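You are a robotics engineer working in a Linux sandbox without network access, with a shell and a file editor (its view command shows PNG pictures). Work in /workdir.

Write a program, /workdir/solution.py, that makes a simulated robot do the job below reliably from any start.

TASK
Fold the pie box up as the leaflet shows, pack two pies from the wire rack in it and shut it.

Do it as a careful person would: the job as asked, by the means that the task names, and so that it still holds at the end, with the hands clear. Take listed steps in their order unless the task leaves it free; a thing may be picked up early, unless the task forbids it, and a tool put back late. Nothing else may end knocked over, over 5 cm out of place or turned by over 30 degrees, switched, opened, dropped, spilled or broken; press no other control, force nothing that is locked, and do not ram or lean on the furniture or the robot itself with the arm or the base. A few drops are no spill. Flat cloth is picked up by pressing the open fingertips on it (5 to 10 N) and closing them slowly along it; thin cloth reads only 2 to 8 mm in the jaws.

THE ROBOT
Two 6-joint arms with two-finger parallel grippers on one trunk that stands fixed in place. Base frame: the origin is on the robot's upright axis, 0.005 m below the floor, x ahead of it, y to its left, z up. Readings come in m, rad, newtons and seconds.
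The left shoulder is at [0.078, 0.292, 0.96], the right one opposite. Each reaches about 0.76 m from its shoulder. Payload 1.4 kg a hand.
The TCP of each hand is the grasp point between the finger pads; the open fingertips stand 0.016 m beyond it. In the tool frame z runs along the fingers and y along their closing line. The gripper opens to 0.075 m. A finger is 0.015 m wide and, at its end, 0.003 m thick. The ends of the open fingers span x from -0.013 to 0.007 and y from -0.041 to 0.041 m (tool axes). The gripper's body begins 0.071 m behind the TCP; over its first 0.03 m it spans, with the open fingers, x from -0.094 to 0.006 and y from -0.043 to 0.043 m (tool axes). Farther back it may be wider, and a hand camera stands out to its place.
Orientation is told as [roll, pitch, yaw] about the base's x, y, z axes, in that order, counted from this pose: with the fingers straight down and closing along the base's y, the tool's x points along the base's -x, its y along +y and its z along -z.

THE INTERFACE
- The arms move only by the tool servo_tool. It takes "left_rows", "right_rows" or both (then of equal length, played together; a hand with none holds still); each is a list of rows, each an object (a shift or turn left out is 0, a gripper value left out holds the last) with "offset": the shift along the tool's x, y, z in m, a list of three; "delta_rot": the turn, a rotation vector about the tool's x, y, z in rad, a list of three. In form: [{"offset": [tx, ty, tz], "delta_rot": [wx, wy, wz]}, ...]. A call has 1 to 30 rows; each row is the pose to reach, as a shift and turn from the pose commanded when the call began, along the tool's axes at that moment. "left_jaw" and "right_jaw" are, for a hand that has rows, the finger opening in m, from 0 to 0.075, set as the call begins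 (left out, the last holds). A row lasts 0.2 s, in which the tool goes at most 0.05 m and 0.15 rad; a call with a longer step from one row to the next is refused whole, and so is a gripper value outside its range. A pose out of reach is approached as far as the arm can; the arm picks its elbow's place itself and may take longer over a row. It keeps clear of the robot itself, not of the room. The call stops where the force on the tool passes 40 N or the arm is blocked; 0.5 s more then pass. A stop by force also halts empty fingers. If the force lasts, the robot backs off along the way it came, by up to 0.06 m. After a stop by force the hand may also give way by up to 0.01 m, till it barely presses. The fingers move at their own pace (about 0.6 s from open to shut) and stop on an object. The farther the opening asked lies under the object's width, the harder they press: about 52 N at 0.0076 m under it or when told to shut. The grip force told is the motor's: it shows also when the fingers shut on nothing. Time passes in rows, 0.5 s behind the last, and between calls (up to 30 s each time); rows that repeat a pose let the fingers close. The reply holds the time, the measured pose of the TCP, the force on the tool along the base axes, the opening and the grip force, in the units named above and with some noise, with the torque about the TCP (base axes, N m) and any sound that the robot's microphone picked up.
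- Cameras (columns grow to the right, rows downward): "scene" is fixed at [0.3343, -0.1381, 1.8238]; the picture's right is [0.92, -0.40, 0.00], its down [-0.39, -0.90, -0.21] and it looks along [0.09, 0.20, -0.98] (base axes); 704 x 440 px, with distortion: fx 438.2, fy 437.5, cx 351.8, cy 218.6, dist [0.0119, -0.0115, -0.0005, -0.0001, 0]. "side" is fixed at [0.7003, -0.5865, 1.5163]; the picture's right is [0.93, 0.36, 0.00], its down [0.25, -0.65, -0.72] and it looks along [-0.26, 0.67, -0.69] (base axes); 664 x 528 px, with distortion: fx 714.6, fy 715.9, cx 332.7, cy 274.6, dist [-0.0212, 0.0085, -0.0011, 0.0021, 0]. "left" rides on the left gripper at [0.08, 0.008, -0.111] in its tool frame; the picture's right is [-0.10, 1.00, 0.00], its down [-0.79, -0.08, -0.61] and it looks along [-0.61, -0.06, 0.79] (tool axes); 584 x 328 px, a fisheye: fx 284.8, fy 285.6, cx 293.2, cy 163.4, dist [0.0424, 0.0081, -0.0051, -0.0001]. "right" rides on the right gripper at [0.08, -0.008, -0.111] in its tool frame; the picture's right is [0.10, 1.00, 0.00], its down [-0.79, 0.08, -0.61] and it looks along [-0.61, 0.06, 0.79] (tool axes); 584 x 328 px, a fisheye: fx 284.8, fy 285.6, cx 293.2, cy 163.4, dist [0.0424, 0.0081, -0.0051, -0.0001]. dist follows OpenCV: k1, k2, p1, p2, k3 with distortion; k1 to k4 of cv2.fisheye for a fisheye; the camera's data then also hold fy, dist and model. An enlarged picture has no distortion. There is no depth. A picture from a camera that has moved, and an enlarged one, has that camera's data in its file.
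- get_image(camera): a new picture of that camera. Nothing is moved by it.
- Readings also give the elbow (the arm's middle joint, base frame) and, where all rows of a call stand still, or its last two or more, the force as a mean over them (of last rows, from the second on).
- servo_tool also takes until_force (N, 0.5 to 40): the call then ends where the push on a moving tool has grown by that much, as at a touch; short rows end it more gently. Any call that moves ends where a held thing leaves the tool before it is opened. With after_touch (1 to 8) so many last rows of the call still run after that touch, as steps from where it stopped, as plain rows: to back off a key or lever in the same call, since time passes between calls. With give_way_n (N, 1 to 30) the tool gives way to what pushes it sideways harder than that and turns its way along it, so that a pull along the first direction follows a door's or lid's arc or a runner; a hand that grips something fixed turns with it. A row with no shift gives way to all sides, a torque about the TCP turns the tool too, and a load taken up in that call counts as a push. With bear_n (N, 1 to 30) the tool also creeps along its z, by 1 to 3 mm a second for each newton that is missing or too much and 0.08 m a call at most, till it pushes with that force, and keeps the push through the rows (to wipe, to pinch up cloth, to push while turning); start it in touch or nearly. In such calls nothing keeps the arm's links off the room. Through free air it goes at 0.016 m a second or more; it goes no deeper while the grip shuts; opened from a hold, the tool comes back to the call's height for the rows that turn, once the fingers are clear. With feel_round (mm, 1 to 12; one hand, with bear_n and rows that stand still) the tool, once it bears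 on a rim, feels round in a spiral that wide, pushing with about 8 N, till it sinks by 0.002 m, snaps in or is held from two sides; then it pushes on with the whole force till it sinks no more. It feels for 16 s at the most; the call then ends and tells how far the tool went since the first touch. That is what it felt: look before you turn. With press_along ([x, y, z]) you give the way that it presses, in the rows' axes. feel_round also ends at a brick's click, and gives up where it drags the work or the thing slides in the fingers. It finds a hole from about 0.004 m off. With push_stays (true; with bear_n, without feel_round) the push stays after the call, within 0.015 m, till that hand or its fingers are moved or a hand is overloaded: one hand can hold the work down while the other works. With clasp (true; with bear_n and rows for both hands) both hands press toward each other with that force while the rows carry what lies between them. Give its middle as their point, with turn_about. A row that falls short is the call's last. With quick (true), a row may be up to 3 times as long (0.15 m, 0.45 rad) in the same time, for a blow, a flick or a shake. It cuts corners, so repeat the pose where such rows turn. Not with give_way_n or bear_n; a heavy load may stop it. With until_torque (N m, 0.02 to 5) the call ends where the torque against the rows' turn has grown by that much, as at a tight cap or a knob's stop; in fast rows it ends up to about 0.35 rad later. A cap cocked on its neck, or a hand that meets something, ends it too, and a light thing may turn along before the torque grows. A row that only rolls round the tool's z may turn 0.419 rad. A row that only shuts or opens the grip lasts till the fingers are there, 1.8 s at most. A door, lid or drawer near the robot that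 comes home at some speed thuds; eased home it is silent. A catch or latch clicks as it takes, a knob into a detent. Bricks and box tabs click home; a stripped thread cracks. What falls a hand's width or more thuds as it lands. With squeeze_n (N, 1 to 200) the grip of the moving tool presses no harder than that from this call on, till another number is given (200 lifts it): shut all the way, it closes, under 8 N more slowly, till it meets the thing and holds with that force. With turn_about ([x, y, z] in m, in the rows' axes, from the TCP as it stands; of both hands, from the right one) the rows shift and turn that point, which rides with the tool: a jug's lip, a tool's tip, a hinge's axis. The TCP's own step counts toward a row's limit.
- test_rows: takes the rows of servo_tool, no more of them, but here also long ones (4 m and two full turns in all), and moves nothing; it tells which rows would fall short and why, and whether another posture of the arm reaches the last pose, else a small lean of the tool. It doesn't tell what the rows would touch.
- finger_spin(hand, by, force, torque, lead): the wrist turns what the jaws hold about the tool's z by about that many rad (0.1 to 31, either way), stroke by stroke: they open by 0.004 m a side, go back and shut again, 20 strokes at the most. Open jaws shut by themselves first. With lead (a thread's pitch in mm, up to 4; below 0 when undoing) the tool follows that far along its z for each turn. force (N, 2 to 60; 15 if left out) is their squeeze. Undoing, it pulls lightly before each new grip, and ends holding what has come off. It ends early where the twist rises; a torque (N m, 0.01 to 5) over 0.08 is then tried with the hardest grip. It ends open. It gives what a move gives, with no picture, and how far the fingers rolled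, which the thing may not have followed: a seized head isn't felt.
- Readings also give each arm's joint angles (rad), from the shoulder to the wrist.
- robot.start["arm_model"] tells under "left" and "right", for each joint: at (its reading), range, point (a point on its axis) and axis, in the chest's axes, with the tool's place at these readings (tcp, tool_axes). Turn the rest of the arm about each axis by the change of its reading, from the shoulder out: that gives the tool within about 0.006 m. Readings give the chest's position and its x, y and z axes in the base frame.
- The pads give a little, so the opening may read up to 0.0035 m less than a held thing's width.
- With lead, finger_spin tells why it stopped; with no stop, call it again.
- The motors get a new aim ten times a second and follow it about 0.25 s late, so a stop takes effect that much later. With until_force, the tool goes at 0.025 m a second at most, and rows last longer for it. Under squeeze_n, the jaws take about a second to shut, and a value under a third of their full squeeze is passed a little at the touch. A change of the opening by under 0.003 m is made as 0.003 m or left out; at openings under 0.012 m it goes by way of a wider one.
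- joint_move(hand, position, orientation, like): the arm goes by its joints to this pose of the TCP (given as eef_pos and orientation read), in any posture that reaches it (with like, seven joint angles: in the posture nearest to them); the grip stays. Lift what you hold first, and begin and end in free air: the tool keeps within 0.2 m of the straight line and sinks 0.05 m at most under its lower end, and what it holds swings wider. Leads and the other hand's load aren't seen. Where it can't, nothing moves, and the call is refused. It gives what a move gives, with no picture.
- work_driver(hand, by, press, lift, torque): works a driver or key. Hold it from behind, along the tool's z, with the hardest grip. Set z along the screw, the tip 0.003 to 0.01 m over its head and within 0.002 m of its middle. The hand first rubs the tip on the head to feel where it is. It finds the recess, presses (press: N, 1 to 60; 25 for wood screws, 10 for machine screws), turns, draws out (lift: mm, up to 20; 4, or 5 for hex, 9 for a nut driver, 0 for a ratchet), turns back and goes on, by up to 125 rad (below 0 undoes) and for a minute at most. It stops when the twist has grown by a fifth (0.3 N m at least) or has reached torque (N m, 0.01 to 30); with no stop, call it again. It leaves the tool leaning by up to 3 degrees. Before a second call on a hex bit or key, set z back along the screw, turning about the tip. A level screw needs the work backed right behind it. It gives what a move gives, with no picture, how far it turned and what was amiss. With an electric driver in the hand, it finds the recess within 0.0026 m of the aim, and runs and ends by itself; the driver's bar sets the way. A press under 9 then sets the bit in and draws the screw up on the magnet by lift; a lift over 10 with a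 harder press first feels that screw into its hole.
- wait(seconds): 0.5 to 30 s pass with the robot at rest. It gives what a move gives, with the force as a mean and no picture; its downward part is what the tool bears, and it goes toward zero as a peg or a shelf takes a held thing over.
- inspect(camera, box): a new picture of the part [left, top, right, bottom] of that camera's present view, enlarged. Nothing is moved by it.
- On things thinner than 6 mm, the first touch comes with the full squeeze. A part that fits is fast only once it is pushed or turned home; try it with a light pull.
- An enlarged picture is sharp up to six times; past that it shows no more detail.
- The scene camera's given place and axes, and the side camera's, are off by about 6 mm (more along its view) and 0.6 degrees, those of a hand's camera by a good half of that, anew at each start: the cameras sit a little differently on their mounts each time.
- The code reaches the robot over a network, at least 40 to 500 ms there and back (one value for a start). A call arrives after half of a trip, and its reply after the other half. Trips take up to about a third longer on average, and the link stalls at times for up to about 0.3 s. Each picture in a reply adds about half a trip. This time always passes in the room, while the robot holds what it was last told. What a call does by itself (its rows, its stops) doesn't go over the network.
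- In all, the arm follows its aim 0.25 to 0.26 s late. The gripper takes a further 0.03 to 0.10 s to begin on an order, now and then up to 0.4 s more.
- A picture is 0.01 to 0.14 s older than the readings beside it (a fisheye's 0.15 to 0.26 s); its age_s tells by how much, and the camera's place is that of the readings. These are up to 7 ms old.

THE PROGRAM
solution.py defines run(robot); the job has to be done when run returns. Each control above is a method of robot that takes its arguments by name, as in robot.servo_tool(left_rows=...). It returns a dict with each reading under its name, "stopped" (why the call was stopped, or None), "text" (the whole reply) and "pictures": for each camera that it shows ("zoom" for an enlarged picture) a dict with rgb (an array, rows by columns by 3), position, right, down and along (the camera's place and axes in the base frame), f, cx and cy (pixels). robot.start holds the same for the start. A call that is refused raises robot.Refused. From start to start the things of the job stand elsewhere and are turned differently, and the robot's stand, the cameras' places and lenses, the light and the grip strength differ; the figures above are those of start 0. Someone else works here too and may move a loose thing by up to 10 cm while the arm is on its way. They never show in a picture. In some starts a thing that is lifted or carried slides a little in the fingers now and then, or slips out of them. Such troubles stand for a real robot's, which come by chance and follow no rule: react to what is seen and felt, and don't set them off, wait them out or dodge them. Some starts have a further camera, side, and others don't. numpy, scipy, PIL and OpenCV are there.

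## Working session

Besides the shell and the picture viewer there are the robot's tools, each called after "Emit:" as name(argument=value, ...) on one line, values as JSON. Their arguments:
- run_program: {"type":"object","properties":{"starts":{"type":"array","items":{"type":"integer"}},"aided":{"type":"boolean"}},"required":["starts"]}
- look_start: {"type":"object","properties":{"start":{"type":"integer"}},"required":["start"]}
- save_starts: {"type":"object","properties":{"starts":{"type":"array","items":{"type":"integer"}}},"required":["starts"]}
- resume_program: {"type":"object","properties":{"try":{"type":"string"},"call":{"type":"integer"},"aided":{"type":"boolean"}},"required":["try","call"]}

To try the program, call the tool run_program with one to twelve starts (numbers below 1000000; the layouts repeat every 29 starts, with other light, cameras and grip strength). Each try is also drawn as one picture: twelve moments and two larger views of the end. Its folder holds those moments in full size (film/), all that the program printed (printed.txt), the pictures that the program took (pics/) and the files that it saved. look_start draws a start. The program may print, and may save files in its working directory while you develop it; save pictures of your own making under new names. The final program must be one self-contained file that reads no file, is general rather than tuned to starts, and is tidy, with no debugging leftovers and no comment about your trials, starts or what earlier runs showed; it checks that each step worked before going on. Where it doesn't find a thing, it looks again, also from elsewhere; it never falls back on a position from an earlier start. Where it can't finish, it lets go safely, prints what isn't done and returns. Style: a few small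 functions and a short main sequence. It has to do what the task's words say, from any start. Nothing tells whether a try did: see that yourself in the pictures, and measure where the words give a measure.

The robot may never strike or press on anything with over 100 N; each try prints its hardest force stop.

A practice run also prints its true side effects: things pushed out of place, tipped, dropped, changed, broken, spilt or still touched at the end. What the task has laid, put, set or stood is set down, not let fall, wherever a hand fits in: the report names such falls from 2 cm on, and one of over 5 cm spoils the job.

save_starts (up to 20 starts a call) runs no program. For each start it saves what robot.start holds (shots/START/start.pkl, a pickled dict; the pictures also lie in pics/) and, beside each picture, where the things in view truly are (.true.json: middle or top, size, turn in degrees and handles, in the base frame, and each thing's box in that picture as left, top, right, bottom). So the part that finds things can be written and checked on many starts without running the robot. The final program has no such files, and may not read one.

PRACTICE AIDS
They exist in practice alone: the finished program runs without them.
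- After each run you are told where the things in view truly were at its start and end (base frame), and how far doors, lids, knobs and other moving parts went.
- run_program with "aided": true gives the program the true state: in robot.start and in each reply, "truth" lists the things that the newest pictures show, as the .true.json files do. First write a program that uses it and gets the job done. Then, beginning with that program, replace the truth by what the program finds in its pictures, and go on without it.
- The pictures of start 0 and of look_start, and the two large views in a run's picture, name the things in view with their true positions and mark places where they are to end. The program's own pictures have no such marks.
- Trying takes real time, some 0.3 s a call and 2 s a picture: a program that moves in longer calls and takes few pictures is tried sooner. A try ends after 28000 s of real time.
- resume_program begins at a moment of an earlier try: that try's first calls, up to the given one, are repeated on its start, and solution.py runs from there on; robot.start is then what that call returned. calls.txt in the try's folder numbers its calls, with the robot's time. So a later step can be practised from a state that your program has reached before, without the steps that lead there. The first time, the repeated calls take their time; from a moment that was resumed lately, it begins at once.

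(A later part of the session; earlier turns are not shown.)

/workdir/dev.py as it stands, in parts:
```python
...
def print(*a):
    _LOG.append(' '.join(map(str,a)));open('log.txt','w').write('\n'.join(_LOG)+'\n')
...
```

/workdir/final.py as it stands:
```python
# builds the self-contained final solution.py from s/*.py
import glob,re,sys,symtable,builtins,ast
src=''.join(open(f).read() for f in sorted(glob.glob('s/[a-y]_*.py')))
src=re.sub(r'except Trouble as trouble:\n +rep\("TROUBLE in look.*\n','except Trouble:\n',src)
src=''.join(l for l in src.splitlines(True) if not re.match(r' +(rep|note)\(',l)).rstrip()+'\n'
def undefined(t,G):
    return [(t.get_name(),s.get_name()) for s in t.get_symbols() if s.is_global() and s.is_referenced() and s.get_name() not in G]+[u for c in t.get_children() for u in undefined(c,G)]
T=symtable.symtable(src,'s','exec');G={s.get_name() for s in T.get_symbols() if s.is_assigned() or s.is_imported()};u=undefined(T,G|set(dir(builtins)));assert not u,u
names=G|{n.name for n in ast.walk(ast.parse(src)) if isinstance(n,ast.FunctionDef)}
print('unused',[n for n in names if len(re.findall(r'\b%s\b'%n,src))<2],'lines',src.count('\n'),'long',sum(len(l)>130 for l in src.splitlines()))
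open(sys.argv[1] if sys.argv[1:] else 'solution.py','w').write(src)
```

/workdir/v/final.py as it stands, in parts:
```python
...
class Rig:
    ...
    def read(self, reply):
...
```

```bash
cd /workdir && sed -n 1501,1819p solution.py
```

```text
def lid_pushers(box, *way):
    """One finger lifts the lid's end and bends the lid over; the other comes to lie behind the back wall."""
    hinge, sag, aims = box.hinge("back wall"), box.angles["lid"], []
    radii = [115, 115, 107, 92, 74, 62, 62] if sag < 25 else [0] * 7 + [20, 40]
    walls = [*np.linspace(box.angles["back wall"] - 6, 91, 7), 91, 91]
    swing = [(wall, sag, radius) for wall, radius in zip(walls, radii)]
    swing += [(91, lid, 62) for lid in np.arange(56, min(sag + 6, 55), -8)[::-1]]
    for wall, lid, radius in swing:
        bent = box.folded({"back wall": wall, "lid": lid})
        upper = behind(bent, "back wall", "lid", radius)
        span = (behind(bent, "back wall", "back wall", 38, 0) - upper)[::2]
        roll, width = max(heading(span), -25 - 0.55 * wall, -62), min(norm(span), np.clip(2 * wall - 90, 0, 74))
        aims.append(fingers(hinge, upper, roll, width, *way, -1))
    overhang = place(inv(hinge), box.edges()[:, 0])[:, 0].max() - place(inv(hinge) @ aims[0].tool, aims[0].point)[0]
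    return [aims[0]._replace(tool=pose(at=hinge[:3, 0] * (overhang + 22)) @ aims[0].tool), *aims, drawn_back(aims[-1], 20)]


def flap_tuckers(box, *way):
    """One finger bends the flap in behind the front wall and rolls up out of the gap; the other takes the lid down."""
    def spot(name, radius, lid, flap=90):
        return behind(box.folded({"back wall": 90, "lid": lid, "flap": flap}), "front wall", name, radius)
    hinge = box.hinge("front wall")
    bent = (64, 118, 30, -26)       # the angles of lid and flap, the finger's distance from the flap's crease, the hand's roll
    tuck = [*np.linspace((52, box.angles["flap"], 35, -30), bent, 8), *np.linspace(bent, (81, 110, 13, -13), 8)]
    press = (81, -5), (81, 2), (85, 2), (90, 2), (95, 2)
    return ([fingers(hinge, spot("flap", radius, lid, flap), roll, 40, *way, 1) for lid, flap, radius, roll in tuck]
            + [fingers(hinge, spot("lid", 88, lid), roll, 40, *way, -1) for lid, roll in press])


def shut_lid(rig):
    """The left hand brings the lid over while the right holds the box, then backs it while the right tucks it in."""
    box = rig.box
    cost, left, right = best([
        rig.plans("left", lambda *way: lid_pushers(box, *way), range(-45, 46, 15), FLIPS, touching=LID + EARS, dislike=upright),
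        rig.plans("right", lambda *way: flap_tuckers(box, *way), range(-30, 31, 15), FLIPS, touching=FRONT + EARS + LID,
                  down=8, dislike=upright)])
    more, _, hold = best([[left], steadying_plans(rig, "right")])
    yield max(cost, more)
    (below, *steps, away), tucks = left.aims, right.aims
    hold_down(rig, hold, below, along=-5, down=18)
    rig.box = rig.seen = box.folded({"back wall": sprung(91), "lid": sprung(80)})
    if rig.force(17, left=steps) > 11:
        raise Trouble("the wings do not go in")
    ease_off(rig, hold)
    rig.move("right", drawn_back(raised(hold.aims[0], 15), 70))
    rig.box = box.folded({"back wall": 90, "lid": 50})
    rig.travel({"right": rig.arms["right"].solve(drawn_back(tucks[0], 25).tool)}, right=tucks[0].width)
    rig.lid_home = rig.force(8, left=steps[-1:] * len(tucks), right=tucks) < 12
    rig.wait(15)
    rig.box = box.folded({"back wall": 89, "lid": 89, "flap": 62})
    rig.move("right", tucks[-1], raised(tucks[-1], 30), step=5)
    rig.move("left", away, step=5)


# ---------------------------------------------------------------- packing

PITCHES = (0, 10, -10, 20, -20, 30, 40)


def pie_grip(frame, width, pitch, flip):
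    return drawn_back(fingers(frame, (0, 0, 8), 0, width, pitch, flip), -13.5)


def picking_cost(rig, pie):
    plans = either(rig, lambda *way: [pie_grip(pie, 75, *way), raised(pie_grip(pie, 75, *way), 60)], PITCHES, FLIPS,
                   touching=("rack", 0, 1), dislike=upright)
    return plans[0].cost if plans else np.inf


def slide_rack(rig, goal):
    drag(rig, rig.rack, goal, grid([-84, -44, 0, 44, 84], range(-50, 51, 25), [2.5]), (0, 72), ("rack",))
    rig.rack, rig.pies = goal, [goal @ inv(rig.rack) @ pie for pie in rig.pies]


def pull_rack(rig):
    """Draw the rack toward the arms until they reach its pies."""
    shifts = grid(range(-280, 1, 20), range(-160, 261, 20), [0])
    paths = pose(at=np.multiply.outer(np.linspace(0, 1, 6), shifts)) @ rig.rack
    outline = rim(oblong(*RACK), 15)[:, 0]
    gaps = room(rig, paths, outline, outline, rig.box.solids() + rig.obstacles(["rack", 0, 1]))
    shifts = shifts[gaps.min(0) >= min(gaps[0, 0], 20)]
    costs = [max(picking_cost(rig, pose(at=shift - 15 * unit(shift)) @ pie) for pie in rig.pies) + norm(shift) / 300
             for shift in shifts]
    yield min(costs)
    if rig.rack_home is None:
        rig.rack_home = rig.rack
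    slide_rack(rig, pose(at=shifts[np.argmin(costs)]) @ rig.rack)


def rack_is_home(rig):
    home = rig.rack_home
    return home is None or norm((rig.rack - home)[:3, 3]) < 40 and abs(home[:, 0] @ rig.rack[:, 0]) > cos(22)


def return_rack(rig):
    """Slide the rack back, stopping a finger's width short: at home it may be out of reach or stand on a mat."""
    yield 0
    short = pose(at=20 * unit((rig.rack - rig.rack_home)[:3, 3]))
    slide_rack(rig, short @ rig.rack_home @ pose(rz(180 * (rig.rack_home[:, 0] @ rig.rack[:, 0] < 0))))


def pack_pie(rig):
    """Take a pie that leans or lies awry in the box, or else the nearer one, and set it down away from the other."""
    *_, index = min((pie[2, 2] > cos(18), not rig.box.bears(pie), norm(pie[:2, 3]), i) for i, pie in enumerate(rig.pies))
    pie, mate = rig.pies[index], rig.packed[0] if rig.packed else inv(rig.box.frame) @ rig.pies[1 - index]

    def bed(spin):
        return rig.box.frame @ pose(rz(spin), [-5, np.copysign(33, -mate[1, 3]), 9.5])

    def aims(spin, width, *way):
        take, put = pie_grip(pie, width, *way), pie_grip(bed(spin), 58, *way)
        over = raised(take, put.tool[2, 3] - take.tool[2, 3] + 70 + 40 * abs(pie[2, 1])).tool, raised(put, 70).tool
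        return [drawn_back(take, 70), take, *(put._replace(tool=tool) for tool in between(*over, 6)), put]
    cost, plan = best([either(rig, aims, (90, -90), (75, 60), PITCHES, FLIPS, touching=("rack", index),
                              dislike=lambda spin, width, *way: upright(*way) + (75 - width) / 20)])
    yield cost
    hand, (hover, _, *over, put) = plan.hand, plan.aims
    come_to_box(rig, **{hand: hover})
    found, seen = find_pie([rig.view(hand)], patch(pie, 30) + [0, 0, 5], LYING @ pie[:3, :3])
    askew, across, along = (inv(pie) @ found)[[0, 0, 1], [1, 3, 3]]
    if seen < 0.45 or abs(askew) > 0.25 or max(abs(across), abs(along)) > 24:
        raise Trouble("the pie has been moved")
    take = pie_grip(pie @ pose(at=[across, 0, 0]), *plan.way[1:])
    rig.move(hand, drawn_back(take, 55), drawn_back(take, 10), step=10)
    rig.move(hand, take, step=3)
    rig.grip(hand, 0, squeeze=4)
    rig.wait(1.5)
    rig.way_back = [hand, take]
    for aims, step in ((over[:1], 12), (over + over[-1:], 20), ([raised(put, 10)], 10), ([put], 3)):
        if not rig.has_pie(hand):
            raise Trouble("the pie is not in the jaws")
        rig.move(hand, *aims, step=step)
        rig.way_back[1:1] = aims[::-1]
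    rig.way_back = None
    rig.grip(hand, 58)
    rig.move(hand, over[-1], step=10)
    rig.packed.append(inv(rig.box.frame) @ bed(plan.way[0]))
    del rig.pies[index]


# ---------------------------------------------------------------- the job

HANDY = np.array([385, 150, -85])      # x, y and heading at which both arms reach all of the box


def room(rig, frames, outline, feet, solids):
    """For each frame, how far a thing's outline there stays from other things, and its feet from the table's edge."""
    return np.minimum(clearance(place(frames, outline), 0, solids), place(inv(rig.brink) @ frames, feet)[..., 0].min(-1))


def spot_of(box):
    return np.r_[box.frame[:2, 3], (heading(box.frame[:, 0]) + 180) % 360 - 180]


def frame_at(rig, spots):
    return pose(rz(spots[..., 2]), spots * [1, 1, 0] + [0, 0, rig.box.frame[2, 3]])


def free_spots(rig, offset):
    """Places (x, y, heading) on a lattice to which the box can be slid, the handiest first. The flat blank isn't turned."""
    here = spot_of(rig.box)
    headings = np.arange(-121, -24, 12) + 12 * offset if standing_sides(rig.box) else here[2:]
    spots = grid(np.arange(310, 511, 25) + 25 * offset, np.arange(-90, 311, 40) + 40 * offset, headings)
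    spots = spots[norm((spots - here) * [1, 1, 3], axis=1) > 16]
    paths = frame_at(rig, np.linspace(here, spots, 12))
    outline, solids = Box(pose(), rig.box.angles).edges()[::8, 0], [COLUMN, *rig.obstacles()]
    gaps = room(rig, paths, outline, grid([-69, 69], [-82, 82], [0]), solids)
    lying = grid([-180 * (rig.box.angles["back wall"] < 15), 150 * (rig.box.angles["front wall"] < 15)], [0], [0])
    passable = gaps.min(0) >= min(gaps[0, 0], 5) - 3
    spots = spots[passable & (np.minimum(gaps[-1], room(rig, paths[-1], outline, lying, solids)) > 12)]
    return spots[np.argsort(norm((spots - HANDY) / [35, 70, 16], axis=1) + norm((spots - here) / [100, 150, 40], axis=1))]


def easy_spot(rig, step, args):
    """Where the arms can do a step with ease; the box stays where it is unless that is much worse."""
    def cost(frame):
        trial = copy(rig)
        trial.box = Box(frame, rig.box.angles)
        with suppress(Trouble):
            return next(step(trial, *args))
        return np.inf
    least, goal, enough = cost(rig.box.frame) - 1.5, spot_of(rig.box), 1.5
    stay = least < enough or any(map(rig.box.bears, rig.pies))
    for spot in [] if stay else chain(*(free_spots(rig, offset) for offset in (0, 0.5))):
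        there = cost(frame_at(rig, spot))
        if there < least:
            least, goal = there, spot
        enough += 0.04 * (there < np.inf)
        if least < enough:
            break
    return goal


def slide_box(rig, goal, looks):
    """Bring the box to a spot, in legs that an arm can do in one grip."""
    for _ in range(8):
        here = spot_of(rig.box)
        way = (goal - here) * [1, 1, bool(standing_sides(rig.box))]
        if norm(way * [1, 1, 3]) < 15:
            return
        if standing_sides(rig.box):
            list(shift_box(rig, frame_at(rig, here + way / np.ceil(norm(way / [190, 190, 65])))))
        else:
            middle = rig.box.frame @ pose(at=[-45, 0, 0])
            drag(rig, middle, pose(at=way) @ middle, grid([-45, 0, 45, 85], [-45, 0, 45], [0]))
            rig.box = Box(pose(at=way) @ rig.box.frame, rig.box.angles)
        for look in looks:
            look(rig)


def attempt(rig, done, step, *args, tries=4, needed=True, looks=(look_at_box,)):
    """Repeat a step, looking again each time, until it is done. A step yields its cost before it moves anything."""
    reason = "it did not stay as it should"
    for _ in range(tries):
        if done():
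            return
        try:
            slide_box(rig, easy_spot(rig, step, args), looks)
            list(step(rig, *args))
        except Trouble as trouble:
            print(f"Broke off a step ({step.__name__.replace('_', ' ')}): {trouble}.")
            reason = trouble
            rig.let_go()
        for look in looks:
            try:
                look(rig)
            except Trouble:
                rig.let_go()
                look(rig)
    if needed and not done():
        raise Trouble(reason)


def past(rig, name, angle):
    return lambda: rig.box.angles[name] > angle


def fold_past(rig, name, least, wanted, step, *args, tries=5):
    """Fold a panel until it is seen to stay past the least angle, then a few times more if it is short of the wanted one."""
    attempt(rig, past(rig, name, least), step, *args, tries=tries)
    attempt(rig, past(rig, name, wanted), step, *args, tries=3, needed=False)


def raise_sides(rig):
    for name in sorted(SIDES, key=lambda side: rig.box.hinge(side)[0, 3]):
        fold_past(rig, name, 74, 85, crease, name, tries=12)


def fold_ears(rig):
    for wanted, name in product((85, 76), EARS):
        fold_past(rig, name, 70, wanted, fold_in, name)


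def close_front(rig):
    def rolled():
        return rig.clicks > 1 or rig.box.angles["front wall"] > 78 and sum(rig.box.angles[name] for name in FRONT) > 235
    attempt(rig, past(rig, "front wall", 15), tip_box, "front wall", 55)
    for last in (False, False, True):
        for name in () if rolled() else SIDES:
            attempt(rig, past(rig, name, 86), square_side, name, tries=1, needed=False)
        attempt(rig, rolled, roll_front, tries=1, needed=last)
    attempt(rig, lambda: rig.loose == LID, press_tabs)


def raise_lid(rig):
    """The wings' creases are broken in while the lid still lies: later the hands have no room for that."""
    for name in WINGS:
        attempt(rig, past(rig, name, 24), crease, name, tries=5, needed=False)
    fold_past(rig, "back wall", 20, 28, tip_box, "back wall", 84)
    for name in WINGS:
        fold_past(rig, name, 70, 87, fold_in, name)
    fold_past(rig, "flap", 35, 45, fold_flap)


def pack_pies(rig):
    looks = (look_at_box, look_at_pies)
    look_at_pies(rig)
    for count in (1, 2):
        attempt(rig, lambda: all(picking_cost(rig, pie) < 2.5 for pie in rig.pies), pull_rack, needed=False, looks=looks)
        attempt(rig, lambda: len(rig.packed) >= count, pack_pie, tries=6, looks=looks)
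    with suppress(Trouble):
        tidy_up(rig)


def tidy_up(rig):
    attempt(rig, lambda: rack_is_home(rig), return_rack, tries=3, looks=(look_at_box, look_at_rack))


def close_lid(rig):
    def shut():
        return rig.lid_home and rig.box.angles["back wall"] + rig.box.angles["lid"] > 173
    for count in range(5):
        attempt(rig, shut, shut_lid, tries=1, needed=count == 4)
        if shut():
            return
        for name in SIDES * (count > 0):
            attempt(rig, shut, square_side, name, tries=1, needed=False)
        for name in WINGS * (count == 2):
            attempt(rig, past(rig, name, 90), fold_in, name, tries=1, needed=False)
        attempt(rig, past(rig, "flap", 42), fold_flap, needed=False)


STAGES = {survey: "finding the things", raise_sides: "folding up the sides", fold_ears: "folding in the ears",
          close_front: "closing the front wall", raise_lid: "folding the back wall, wings and flap",
          pack_pies: "packing the pies", close_lid: "shutting the lid", tidy_up: "putting the rack back if it was pulled"}


def run(robot):
    rig, left = Rig(robot), dict(STAGES)
    try:
        for stage in STAGES:
            stage(rig)
            print(f"Done: {left.pop(stage)}.")
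    except (Trouble, robot.Refused) as trouble:
        print(f"Gave up: {trouble}. Not done: {'; '.join(left.values())}.")
        rig.let_go()
    with suppress(Trouble):
        rig.approach()
```

```bash
cd /workdir && python3 final.py && diff solution.py old/solution_098.py; python3 -c "import ast;ast.parse(open('solution.py').read());import solution;print('imports ok')"; cp solution.py old/solution_099.py; rm -rf old/s_099; cp -r s old/s_099; ls runs | sed 's/.*start//' | sort -n | uniq | tr '\n' ' '
```

```text
unused ['run'] lines 1819 long 0
1190c1190
<         return [aim, raised(aim, 40), drawn_back(raised(aim, 15), 70)]
---
>         return [aim, raised(aim, 40)]
1546c1546
<     rig.move("right", hold.aims[-1])
---
>     rig.move("right", drawn_back(raised(hold.aims[0], 15), 70))
imports ok
0 1 2 3 4 5 7 8 9 10 11 12 13 14 15 16 17 18 19 20 21 22 23 24 25 26 27 28 30 31 32 34 42 44 53 55 60 64 118 119 120 121 122 125 132 136 139 140 141 142 145 146 152 153 155 156 157 158 159 160 162 171 174 175 176 177 178 179 180 181 182 183 184 185 186 187 188 189 190 191 192 193 194 195 196 197 198 199 200 201 202 203 205 208 210 216 218 219 
```

Emit:
run_program(starts=[204,206,207,209,212,213,214,215,217,221,222,223])

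```text
start 204: the program ran to its end; ended at 2079 s after 952 calls; force stops 0; side effects: none; picture: runs/100_start204/film.png
truly, at the start (base frame, m): pie box middle [0.352, 0.151, 0.722], turned 23.0 degrees; pie middle [0.383, -0.16, 0.749], turned -173.0 degrees; pie box inside top [0.351, 0.152, 0.724], turned 23.0 degrees; pie middle [0.471, -0.155, 0.749], turned -180.0 degrees; pie box back wall middle [0.315, 0.238, 0.722], turned to -0.0 degrees (shut 90.0, open 0.0); pie box right side middle [0.451, 0.192, 0.722], turned to -0.0 degrees (shut 90.0, open 0.0); pie box right back ear middle [0.414, 0.279, 0.722], turned to 0.0 degrees (shut 90.0, open 0.0); pie box left side middle [0.253, 0.109, 0.722], turned to 0.0 degrees (shut 90.0, open 0.0); pie box left back ear middle [0.217, 0.197, 0.722], turned to 0.0 degrees (shut 90.0, open 0.0); pie box lid middle [0.281, 0.321, 0.722], turned to 0.0 degrees (shut 90.0, open 0.0); pie box front wall middle [0.388, 0.063, 0.722], turned to -0.0 degrees (shut 90.0, open 0.0); pie box right lid wing middle [0.369, 0.36, 0.722], turned to 0.0 degrees (shut 90.0, open 0.0); pie box right front ear middle [0.487, 0.104, 0.722], turned to -0.0 degrees (shut 90.0, open 0.0); napkin middle [0.351, -0.435, 0.742], its own corners [[0.298, -0.457, 0.724], [0.362, -0.526, 0.727], [0.409, -0.491, 0.725], [0.353, -0.308, 0.724]], 28% lying open; pie box wall top middle [0.399, 0.036, 0.722], turned to -0.0 degrees (shut 90.0, open 0.0); pie box left lid wing middle [0.191, 0.287, 0.722], turned to 0.0 degrees (shut 90.0, open 0.0)
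truly, at the end (base frame, m): pie box middle [0.397, 0.028, 0.722], turned 17.0 degrees; pie middle [0.366, 0.022, 0.738], turned -163.0 degrees; pie box inside top [0.397, 0.029, 0.724], turned 17.0 degrees; pie middle [0.427, 0.043, 0.738], turned -163.0 degrees; napkin middle [0.351, -0.435, 0.742], its own corners [[0.298, -0.457, 0.724], [0.362, -0.526, 0.727], [0.409, -0.491, 0.725], [0.353, -0.308, 0.724]], 28% lying open; wire rack middle [0.427, -0.157, 0.728], turned 93.0 degrees; wooden saucer middle [0.451, -0.754, 0.731], turned -94.0 degrees; teal t-shirt middle [0.45, 0.777, 0.744], its own corners (two of the hem, then the upper outer ends) [[0.36, 0.763, 0.723], [0.426, 0.7, 0.736], [0.499, 0.686, 0.732], [0.421, 0.88, 0.722]], the middle of its top edge [0.554, 0.737, 0.735], 24% lying open
truly, parts that move: pie box back wall turns from 90 (shut) to 0 (open) degrees: -0 at the start, -3.1 to 90.5 on the way, 87.7 at the end; pie box right side turns from 90 (shut) to 0 (open) degrees: -0 at the start, -0 to 143.8 on the way, 89.8 at the end; pie box right back ear turns from 90 (shut) to 0 (open) degrees: 0 at the start, -21.3 to 159.9 on the way, 89.5 at the end; pie box left side turns from 90 (shut) to 0 (open) degrees: 0 at the start, 0 to 146.9 on the way, 89.8 at the end; pie box left back ear turns from 90 (shut) to 0 (open) degrees: 0 at the start, -28.2 to 158.9 on the way, 89.5 at the end; pie box lid turns from 90 (shut) to 0 (open) degrees: 0 at the start, -3.9 to 95.2 on the way, 95.2 at the end; pie box front wall turns from 90 (shut) to 0 (open) degrees: -0 at the start, -1.1 to 91.2 on the way, 89.4 at the end; pie box right lid wing turns from 90 (shut) to 0 (open) degrees: 0 at the start, 0 to 153.3 on the way, 89.1 at the end
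Done: finding the things.
Done: folding up the sides.
Done: folding in the ears.
Done: closing the front wall.
Done: folding the back wall, wings and flap.
Done: packing the pies.
Done: shutting the lid.
Done: putting the rack back if it was pulled.

start 206: the program ran to its end; ended at 2538 s after 1107 calls; force stops 0; side effects: none; picture: runs/100_start206/film.png
truly, at the start (base frame, m): pie box middle [0.512, 0.124, 0.737], turned 9.0 degrees; pie middle [0.514, -0.124, 0.764], turned -16.0 degrees; pie box inside top [0.511, 0.126, 0.739], turned 9.0 degrees; pie middle [0.431, -0.094, 0.764], turned -23.0 degrees; pie box left lid wing middle [0.388, 0.295, 0.737], turned to 0.0 degrees (shut 90.0, open 0.0); pie box lid flap middle [0.47, 0.39, 0.737], turned to 0.0 degrees (shut 90.0, open 0.0); pie box lid middle [0.483, 0.307, 0.737], turned to -0.0 degrees (shut 90.0, open 0.0); pie box left back ear middle [0.391, 0.201, 0.737], turned to 0.0 degrees (shut 90.0, open 0.0); napkin middle [0.565, -0.378, 0.757], its own corners [[0.513, -0.403, 0.739], [0.582, -0.467, 0.742], [0.627, -0.429, 0.74], [0.557, -0.25, 0.739]], 28% lying open; pie box back wall middle [0.497, 0.218, 0.737], turned to -0.0 degrees (shut 90.0, open 0.0); pie box right lid wing middle [0.577, 0.324, 0.737], turned to 0.0 degrees (shut 90.0, open 0.0)
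truly, at the end (base frame, m): pie box middle [0.459, 0.1, 0.737], turned 25.0 degrees; pie middle [0.487, 0.118, 0.753], turned 25.0 degrees; pie box inside top [0.458, 0.102, 0.739], turned 25.0 degrees; pie middle [0.425, 0.09, 0.753], turned 25.0 degrees; napkin middle [0.565, -0.378, 0.757], its own corners [[0.513, -0.403, 0.739], [0.582, -0.467, 0.742], [0.627, -0.429, 0.74], [0.557, -0.25, 0.739]], 28% lying open
truly, parts that move: pie box left lid wing turns from 90 (shut) to 0 (open) degrees: 0 at the start, 0 to 153.8 on the way, 91.2 at the end; pie box lid flap turns from 90 (shut) to 0 (open) degrees: 0 at the start, -17.5 to 104.9 on the way, 84.4 at the end; pie box lid turns from 90 (shut) to 0 (open) degrees: -0 at the start, -2 to 95.2 on the way, 95.2 at the end; pie box left back ear turns from 90 (shut) to 0 (open) degrees: 0 at the start, -24.2 to 159.1 on the way, 89.5 at the end; pie box back wall turns from 90 (shut) to 0 (open) degrees: -0 at the start, -1 to 90.5 on the way, 87.7 at the end; pie box right lid wing turns from 90 (shut) to 0 (open) degrees: 0 at the start, 0 to 154.6 on the way, 89.1 at the end; pie box right back ear turns from 90 (shut) to 0 (open) degrees: 0 at the start, -37.2 to 159.7 on the way, 89.5 at the end; pie box right side turns from 90 (shut) to 0 (open) degrees: -0 at the start, -0 to 149.2 on the way, 89.9 at the end
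Done: finding the things.
Done: folding up the sides.
Done: folding in the ears.
Done: closing the front wall.
Done: folding the back wall, wings and flap.
Done: packing the pies.
Done: shutting the lid.
Done: putting the rack back if it was pulled.

start 207: the program ran to its end; ended at 2408 s after 1100 calls; force stops 0; side effects: none; picture: runs/100_start207/film.png
truly, at the start (base frame, m): pie box middle [0.486, 0.115, 0.725], turned -17.0 degrees; pie middle [0.455, -0.137, 0.752], turned -20.0 degrees; pie box inside top [0.486, 0.117, 0.727], turned -17.0 degrees; pie middle [0.374, -0.101, 0.752], turned -27.0 degrees; pie box left side middle [0.384, 0.148, 0.725], turned to 0.0 degrees (shut 90.0, open 0.0); pie box left back ear middle [0.412, 0.238, 0.725], turned to 0.0 degrees (shut 90.0, open 0.0); pie box left front ear middle [0.355, 0.057, 0.725], turned to -0.0 degrees (shut 90.0, open 0.0); pie box back wall middle [0.514, 0.206, 0.725], turned to -0.0 degrees (shut 90.0, open 0.0); pie box front wall middle [0.457, 0.025, 0.725], turned to -0.0 degrees (shut 90.0, open 0.0); pie box left lid wing middle [0.45, 0.323, 0.725], turned to 0.0 degrees (shut 90.0, open 0.0); pie box wall top middle [0.449, -0.002, 0.725], turned to -0.0 degrees (shut 90.0, open 0.0); pie box inner wall middle [0.44, -0.03, 0.725], turned to -0.0 degrees (shut 90.0, open 0.0); pie box lid middle [0.541, 0.291, 0.725], turned to -0.0 degrees (shut 90.0, open 0.0); pie box right side middle [0.588, 0.083, 0.725], turned to -0.0 degrees (shut 90.0, open 0.0); napkin middle [0.461, -0.434, 0.745], its own corners [[0.409, -0.457, 0.727], [0.475, -0.524, 0.73], [0.521, -0.487, 0.728], [0.459, -0.306, 0.727]], 28% lying open; pie box right back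 ear middle [0.616, 0.173, 0.725], turned to 0.0 degrees (shut 90.0, open 0.0)
truly, at the end (base frame, m): pie box middle [0.439, 0.065, 0.725], turned 27.0 degrees; pie box inside top [0.438, 0.066, 0.727], turned 27.0 degrees; napkin middle [0.461, -0.434, 0.745], its own corners [[0.409, -0.457, 0.727], [0.475, -0.524, 0.73], [0.521, -0.487, 0.728], [0.459, -0.306, 0.727]], 28% lying open; wire rack middle [0.414, -0.119, 0.731], turned -114.0 degrees
truly, parts that move: pie box left side turns from 90 (shut) to 0 (open) degrees: 0 at the start, 0 to 146.9 on the way, 89.7 at the end; pie box left back ear turns from 90 (shut) to 0 (open) degrees: 0 at the start, -27.9 to 159.3 on the way, 89.5 at the end; pie box left front ear turns from 90 (shut) to 0 (open) degrees: -0 at the start, -28 to 159.5 on the way, 89.6 at the end; pie box back wall turns from 90 (shut) to 0 (open) degrees: -0 at the start, -1.3 to 90.5 on the way, 87.7 at the end; pie box front wall turns from 90 (shut) to 0 (open) degrees: -0 at the start, -1.3 to 90.6 on the way, 89.4 at the end; pie box left lid wing turns from 90 (shut) to 0 (open) degrees: 0 at the start, 0 to 152.5 on the way, 90 at the end; pie box wall top turns from 90 (shut) to 0 (open) degrees: -0 at the start, -0.2 to 98.4 on the way, 91.2 at the end; pie box inner wall turns from 90 (shut) to 0 (open) degrees: -0 at the start, -0 to 111.2 on the way, 88 at the end
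Done: finding the things.
Done: folding up the sides.
Done: folding in the ears.
Done: closing the front wall.
Done: folding the back wall, wings and flap.
Done: packing the pies.
Done: shutting the lid.
Done: putting the rack back if it was pulled.

start 209: the program ran to its end; ended at 3009 s after 1217 calls; force stops 0; side effects: none; picture: runs/100_start209/film.png
truly, at the start (base frame, m): pie box middle [0.514, 0.036, 0.737], turned 20.0 degrees; pie middle [0.589, -0.25, 0.763], turned 16.0 degrees; pie box inside top [0.513, 0.038, 0.739], turned 20.0 degrees; pie middle [0.673, -0.222, 0.763], turned 23.0 degrees; pie box left front ear middle [0.445, -0.089, 0.737], turned to -0.0 degrees (shut 90.0, open 0.0); teal t-shirt middle [0.145, 0.568, 0.759], its own corners (two of the hem, then the upper outer ends) [[0.081, 0.504, 0.737], [0.172, 0.492, 0.751], [0.24, 0.524, 0.747], [0.061, 0.634, 0.737]], the middle of its top edge [0.253, 0.598, 0.75], 24% lying open; pie box lid flap middle [0.423, 0.29, 0.737], turned to 0.0 degrees (shut 90.0, open 0.0); pie box left side middle [0.413, 0.0, 0.737], turned to 0.0 degrees (shut 90.0, open 0.0); pie box inner wall middle [0.565, -0.107, 0.737], turned to -0.0 degrees (shut 90.0, open 0.0); pie box wall top middle [0.555, -0.08, 0.737], turned to -0.0 degrees (shut 90.0, open 0.0); pie box front wall middle [0.545, -0.053, 0.737], turned to -0.0 degrees (shut 90.0, open 0.0); pie box lid middle [0.452, 0.21, 0.737], turned to 0.0 degrees (shut 90.0, open 0.0); wire rack middle [0.631, -0.236, 0.743], turned -71.0 degrees; pie box left back ear middle [0.381, 0.089, 0.737], turned to 0.0 degrees (shut 90.0, open 0.0); pie box left lid wing middle [0.36, 0.18, 0.737], turned to 0.0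 degrees (shut 90.0, open 0.0); pie box right lid wing middle [0.541, 0.245, 0.737], turned to 0.0 degrees (shut 90.0, open 0.0)
truly, at the end (base frame, m): pie box middle [0.399, 0.03, 0.737], turned 18.0 degrees; pie middle [0.367, 0.026, 0.752], turned 18.0 degrees; pie box inside top [0.399, 0.032, 0.739], turned 18.0 degrees; pie middle [0.43, 0.048, 0.752], turned -162.0 degrees; teal t-shirt middle [0.145, 0.568, 0.759], its own corners (two of the hem, then the upper outer ends) [[0.081, 0.504, 0.737], [0.172, 0.492, 0.751], [0.24, 0.524, 0.747], [0.061, 0.634, 0.737]], the middle of its top edge [0.253, 0.598, 0.75], 24% lying open
truly, parts that move: pie box left front ear turns from 90 (shut) to 0 (open) degrees: -0 at the start, -32.6 to 160.1 on the way, 89.6 at the end; pie box lid flap turns from 90 (shut) to 0 (open) degrees: 0 at the start, -9.7 to 108.5 on the way, 84.4 at the end; pie box left side turns from 90 (shut) to 0 (open) degrees: 0 at the start, 0 to 147.8 on the way, 89.8 at the end; pie box inner wall turns from 90 (shut) to 0 (open) degrees: -0 at the start, -0.1 to 105.7 on the way, 89.2 at the end; pie box wall top turns from 90 (shut) to 0 (open) degrees: -0 at the start, -0.2 to 98.1 on the way, 90 at the end; pie box front wall turns from 90 (shut) to 0 (open) degrees: -0 at the start, -0.4 to 90.7 on the way, 89.4 at the end; pie box lid turns from 90 (shut) to 0 (open) degrees: 0 at the start, -2.4 to 95.3 on the way, 95.2 at the end; pie box left back ear turns from 90 (shut) to 0 (open) degrees: 0 at the start, -32.6 to 159.5 on the way, 89.5 at the end
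Done: finding the things.
Done: folding up the sides.
Done: folding in the ears.
Done: closing the front wall.
Done: folding the back wall, wings and flap.
Done: packing the pies.
Done: shutting the lid.
Done: putting the rack back if it was pulled.

start 212: the program ran to its end; ended at 2784 s after 1179 calls; force stops 0; side effects: none; picture: runs/100_start212/film.png
truly, at the start (base frame, m): pie box middle [0.359, 0.168, 0.734], turned -9.0 degrees; pie middle [0.426, -0.134, 0.76], turned 151.0 degrees; pie box inside top [0.359, 0.17, 0.736], turned -9.0 degrees; pie middle [0.5, -0.182, 0.761], turned 144.0 degrees; pie box front wall middle [0.344, 0.075, 0.734], turned to -0.0 degrees (shut 90.0, open 0.0); pie box right side middle [0.465, 0.151, 0.734], turned to -0.0 degrees (shut 90.0, open 0.0); pie box back wall middle [0.374, 0.262, 0.734], turned to -0.0 degrees (shut 90.0, open 0.0); pie box left side middle [0.253, 0.185, 0.734], turned to 0.0 degrees (shut 90.0, open 0.0); pie box wall top middle [0.339, 0.046, 0.734], turned to -0.0 degrees (shut 90.0, open 0.0); pie box right front ear middle [0.45, 0.057, 0.734], turned to -0.0 degrees (shut 90.0, open 0.0); pie box right back ear middle [0.48, 0.244, 0.734], turned to 0.0 degrees (shut 90.0, open 0.0); pie box left front ear middle [0.238, 0.092, 0.734], turned to -0.0 degrees (shut 90.0, open 0.0); pie box inner wall middle [0.335, 0.018, 0.734], turned to -0.0 degrees (shut 90.0, open 0.0); pie box left back ear middle [0.269, 0.278, 0.734], turned to 0.0 degrees (shut 90.0, open 0.0); napkin middle [0.305, -0.401, 0.754], its own corners [[0.251, -0.421, 0.735], [0.313, -0.492, 0.739], [0.362, -0.458, 0.737], [0.311, -0.274, 0.736]], 28% lying open; pie box lid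 middle [0.389, 0.35, 0.734], turned to 0.0 degrees (shut 90.0, open 0.0)
truly, at the end (base frame, m): pie box middle [0.396, 0.133, 0.734], turned 6.0 degrees; pie box inside top [0.396, 0.135, 0.736], turned 6.0 degrees; pie middle [0.427, 0.141, 0.75], turned -175.0 degrees; napkin middle [0.305, -0.401, 0.754], its own corners [[0.251, -0.421, 0.735], [0.313, -0.492, 0.739], [0.362, -0.458, 0.737], [0.311, -0.274, 0.736]], 28% lying open; wooden saucer middle [0.396, -0.723, 0.743], turned -95.0 degrees; pie box left back ear middle [0.336, 0.193, 0.76], turned to 89.5 degrees (shut 90.0, open 0.0); pie box back wall middle [0.389, 0.203, 0.76], turned to 87.7 degrees (shut 90.0, open 0.0); wire rack middle [0.463, -0.158, 0.74], turned 57.0 degrees; green teacup middle [0.386, -0.827, 0.764], turned -95.0 degrees; pie box left lid wing middle [0.319, 0.13, 0.763], turned to 90.4 degrees (shut 90.0, open 0.0); teal t-shirt middle [0.439, 0.808, 0.756], its own corners (two of the hem, then the upper outer ends) [[0.348, 0.796, 0.735], [0.413, 0.731, 0.748], [0.486, 0.715, 0.744], [0.413, 0.912, 0.734]], the middle of its top edge [0.542, 0.765, 0.747], 24% lying open; pie box left side middle [0.315, 0.124, 0.76], turned to 89.7 degrees (shut 90.0, open 0.0); pie box lid middle [0.396, 0.14, 0.782], turned to 95.0 degrees (shut 90.0, open 0.0)
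truly, parts that move: pie box front wall turns from 90 (shut) to 0 (open) degrees: -0 at the start, -2.6 to 90.7 on the way, 89.4 at the end; pie box right side turns from 90 (shut) to 0 (open) degrees: -0 at the start, -0 to 143 on the way, 89.7 at the end; pie box back wall turns from 90 (shut) to 0 (open) degrees: -0 at the start, -1 to 90.5 on the way, 87.7 at the end; pie box left side turns from 90 (shut) to 0 (open) degrees: 0 at the start, 0 to 145.3 on the way, 89.7 at the end; pie box wall top turns from 90 (shut) to 0 (open) degrees: -0 at the start, -0.1 to 98.4 on the way, 90.6 at the end; pie box right front ear turns from 90 (shut) to 0 (open) degrees: -0 at the start, -18.9 to 160 on the way, 89.6 at the end; pie box right back ear turns from 90 (shut) to 0 (open) degrees: 0 at the start, -18.9 to 159.7 on the way, 89.5 at the end; pie box left front ear turns from 90 (shut) to 0 (open) degrees: -0 at the start, -25.2 to 159.6 on the way, 89.6 at the end
Done: finding the things.
Done: folding up the sides.
Done: folding in the ears.
Done: closing the front wall.
Broke off a step (fold in): out of reach.
Done: folding the back wall, wings and flap.
Done: packing the pies.
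Done: shutting the lid.
Done: putting the rack back if it was pulled.

start 213: the program ran to its end; ended at 2154 s after 1034 calls; force stops 0; side effects: none; picture: runs/100_start213/film.png
truly, at the start (base frame, m): pie box middle [0.39, 0.142, 0.738], turned 23.0 degrees; pie middle [0.485, -0.117, 0.765], turned 130.0 degrees; pie box inside top [0.389, 0.144, 0.74], turned 23.0 degrees; pie middle [0.536, -0.189, 0.766], turned 123.0 degrees; pie box left side middle [0.291, 0.101, 0.738], turned to 0.0 degrees (shut 90.0, open 0.0); pie box left back ear middle [0.255, 0.188, 0.738], turned to 0.0 degrees (shut 90.0, open 0.0); pie box left front ear middle [0.328, 0.013, 0.738], turned to -0.0 degrees (shut 90.0, open 0.0); pie box back wall middle [0.354, 0.23, 0.738], turned to -0.0 degrees (shut 90.0, open 0.0); pie box left lid wing middle [0.229, 0.278, 0.738], turned to 0.0 degrees (shut 90.0, open 0.0); pie box front wall middle [0.427, 0.055, 0.738], turned to -0.0 degrees (shut 90.0, open 0.0); pie box wall top middle [0.438, 0.028, 0.738], turned to -0.0 degrees (shut 90.0, open 0.0); pie box lid middle [0.319, 0.312, 0.738], turned to -0.0 degrees (shut 90.0, open 0.0); pie box inner wall middle [0.449, 0.002, 0.738], turned to -0.0 degrees (shut 90.0, open 0.0); pie box right side middle [0.489, 0.184, 0.738], turned to -0.0 degrees (shut 90.0, open 0.0); pie box right back ear middle [0.453, 0.27, 0.738], turned to 0.0 degrees (shut 90.0, open 0.0); pie box right front ear middle [0.525, 0.096, 0.738], turned to -0.0 degrees (shut 90.0, open 0.0)
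truly, at the end (base frame, m): pie box middle [0.392, 0.024, 0.738], turned 15.0 degrees; pie middle [0.359, 0.021, 0.754], turned -166.0 degrees; pie box inside top [0.392, 0.026, 0.74], turned 15.0 degrees; pie middle [0.423, 0.037, 0.754], turned -166.0 degrees; teal t-shirt middle [-0.093, 0.605, 0.76], its own corners (two of the hem, then the upper outer ends) [[-0.141, 0.528, 0.739], [-0.05, 0.537, 0.752], [0.009, 0.583, 0.748], [-0.189, 0.652, 0.738]], the middle of its top edge [0.006, 0.658, 0.751], 24% lying open; box leaflet middle [0.577, 0.393, 0.87], turned -41.0 degrees
truly, parts that move: pie box left side turns from 90 (shut) to 0 (open) degrees: 0 at the start, 0 to 149.1 on the way, 89.7 at the end; pie box left back ear turns from 90 (shut) to 0 (open) degrees: 0 at the start, -38 to 160 on the way, 89.5 at the end; pie box left front ear turns from 90 (shut) to 0 (open) degrees: -0 at the start, -38 to 159.3 on the way, 89.6 at the end; pie box back wall turns from 90 (shut) to 0 (open) degrees: -0 at the start, -3.2 to 90.5 on the way, 87.7 at the end; pie box left lid wing turns from 90 (shut) to 0 (open) degrees: 0 at the start, 0 to 153 on the way, 90.4 at the end; pie box front wall turns from 90 (shut) to 0 (open) degrees: -0 at the start, -0.4 to 90.7 on the way, 89.4 at the end; pie box wall top turns from 90 (shut) to 0 (open) degrees: -0 at the start, -0.2 to 98.2 on the way, 91.1 at the end; pie box lid turns from 90 (shut) to 0 (open) degrees: -0 at the start, -4.7 to 95 on the way, 95 at the end
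Done: finding the things.
Done: folding up the sides.
Done: folding in the ears.
Done: closing the front wall.
Done: folding the back wall, wings and flap.
Done: packing the pies.
Done: shutting the lid.
Done: putting the rack back if it was pulled.

start 214: the program ran to its end; ended at 2509 s after 1112 calls; force stops 0; side effects: none; picture: runs/100_start214/film.png
truly, at the start (base frame, m): pie box middle [0.45, 0.189, 0.722], turned -6.0 degrees; pie middle [0.4, -0.173, 0.749], turned 171.0 degrees; pie box inside top [0.45, 0.191, 0.724], turned -6.0 degrees; pie middle [0.486, -0.192, 0.75], turned 165.0 degrees; pie box left front ear middle [0.334, 0.105, 0.722], turned to -0.0 degrees (shut 90.0, open 0.0); pie box left side middle [0.343, 0.2, 0.722], turned to 0.0 degrees (shut 90.0, open 0.0); pie box front wall middle [0.44, 0.095, 0.722], turned to -0.0 degrees (shut 90.0, open 0.0); pie box wall top middle [0.437, 0.066, 0.722], turned to -0.0 degrees (shut 90.0, open 0.0); pie box left back ear middle [0.352, 0.294, 0.722], turned to 0.0 degrees (shut 90.0, open 0.0); pie box inner wall middle [0.434, 0.038, 0.722], turned to -0.0 degrees (shut 90.0, open 0.0); napkin middle [0.459, -0.418, 0.742], its own corners [[0.406, -0.44, 0.723], [0.471, -0.508, 0.727], [0.518, -0.472, 0.725], [0.459, -0.29, 0.723]], 28% lying open; pie box back wall middle [0.459, 0.284, 0.722], turned to -0.0 degrees (shut 90.0, open 0.0); pie box right front ear middle [0.547, 0.084, 0.722], turned to -0.0 degrees (shut 90.0, open 0.0); pie box left lid wing middle [0.372, 0.385, 0.722], turned to 0.0 degrees (shut 90.0, open 0.0); pie box right side middle [0.556, 0.179, 0.722], turned to -0.0 degrees (shut 90.0, open 0.0); pie box lid middle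 [0.468, 0.373, 0.722], turned to 0.0 degrees (shut 90.0, open 0.0)
truly, at the end (base frame, m): pie box middle [0.384, -0.011, 0.722], turned 15.0 degrees; pie middle [0.352, -0.013, 0.737], turned -165.0 degrees; pie box inside top [0.383, -0.009, 0.724], turned 15.0 degrees; napkin middle [0.459, -0.418, 0.742], its own corners [[0.406, -0.44, 0.723], [0.471, -0.508, 0.727], [0.518, -0.472, 0.725], [0.459, -0.29, 0.723]], 28% lying open; wire rack middle [0.442, -0.182, 0.729], turned 77.0 degrees; pie box left front ear middle [0.35, -0.088, 0.748], turned to 89.6 degrees (shut 90.0, open 0.0)
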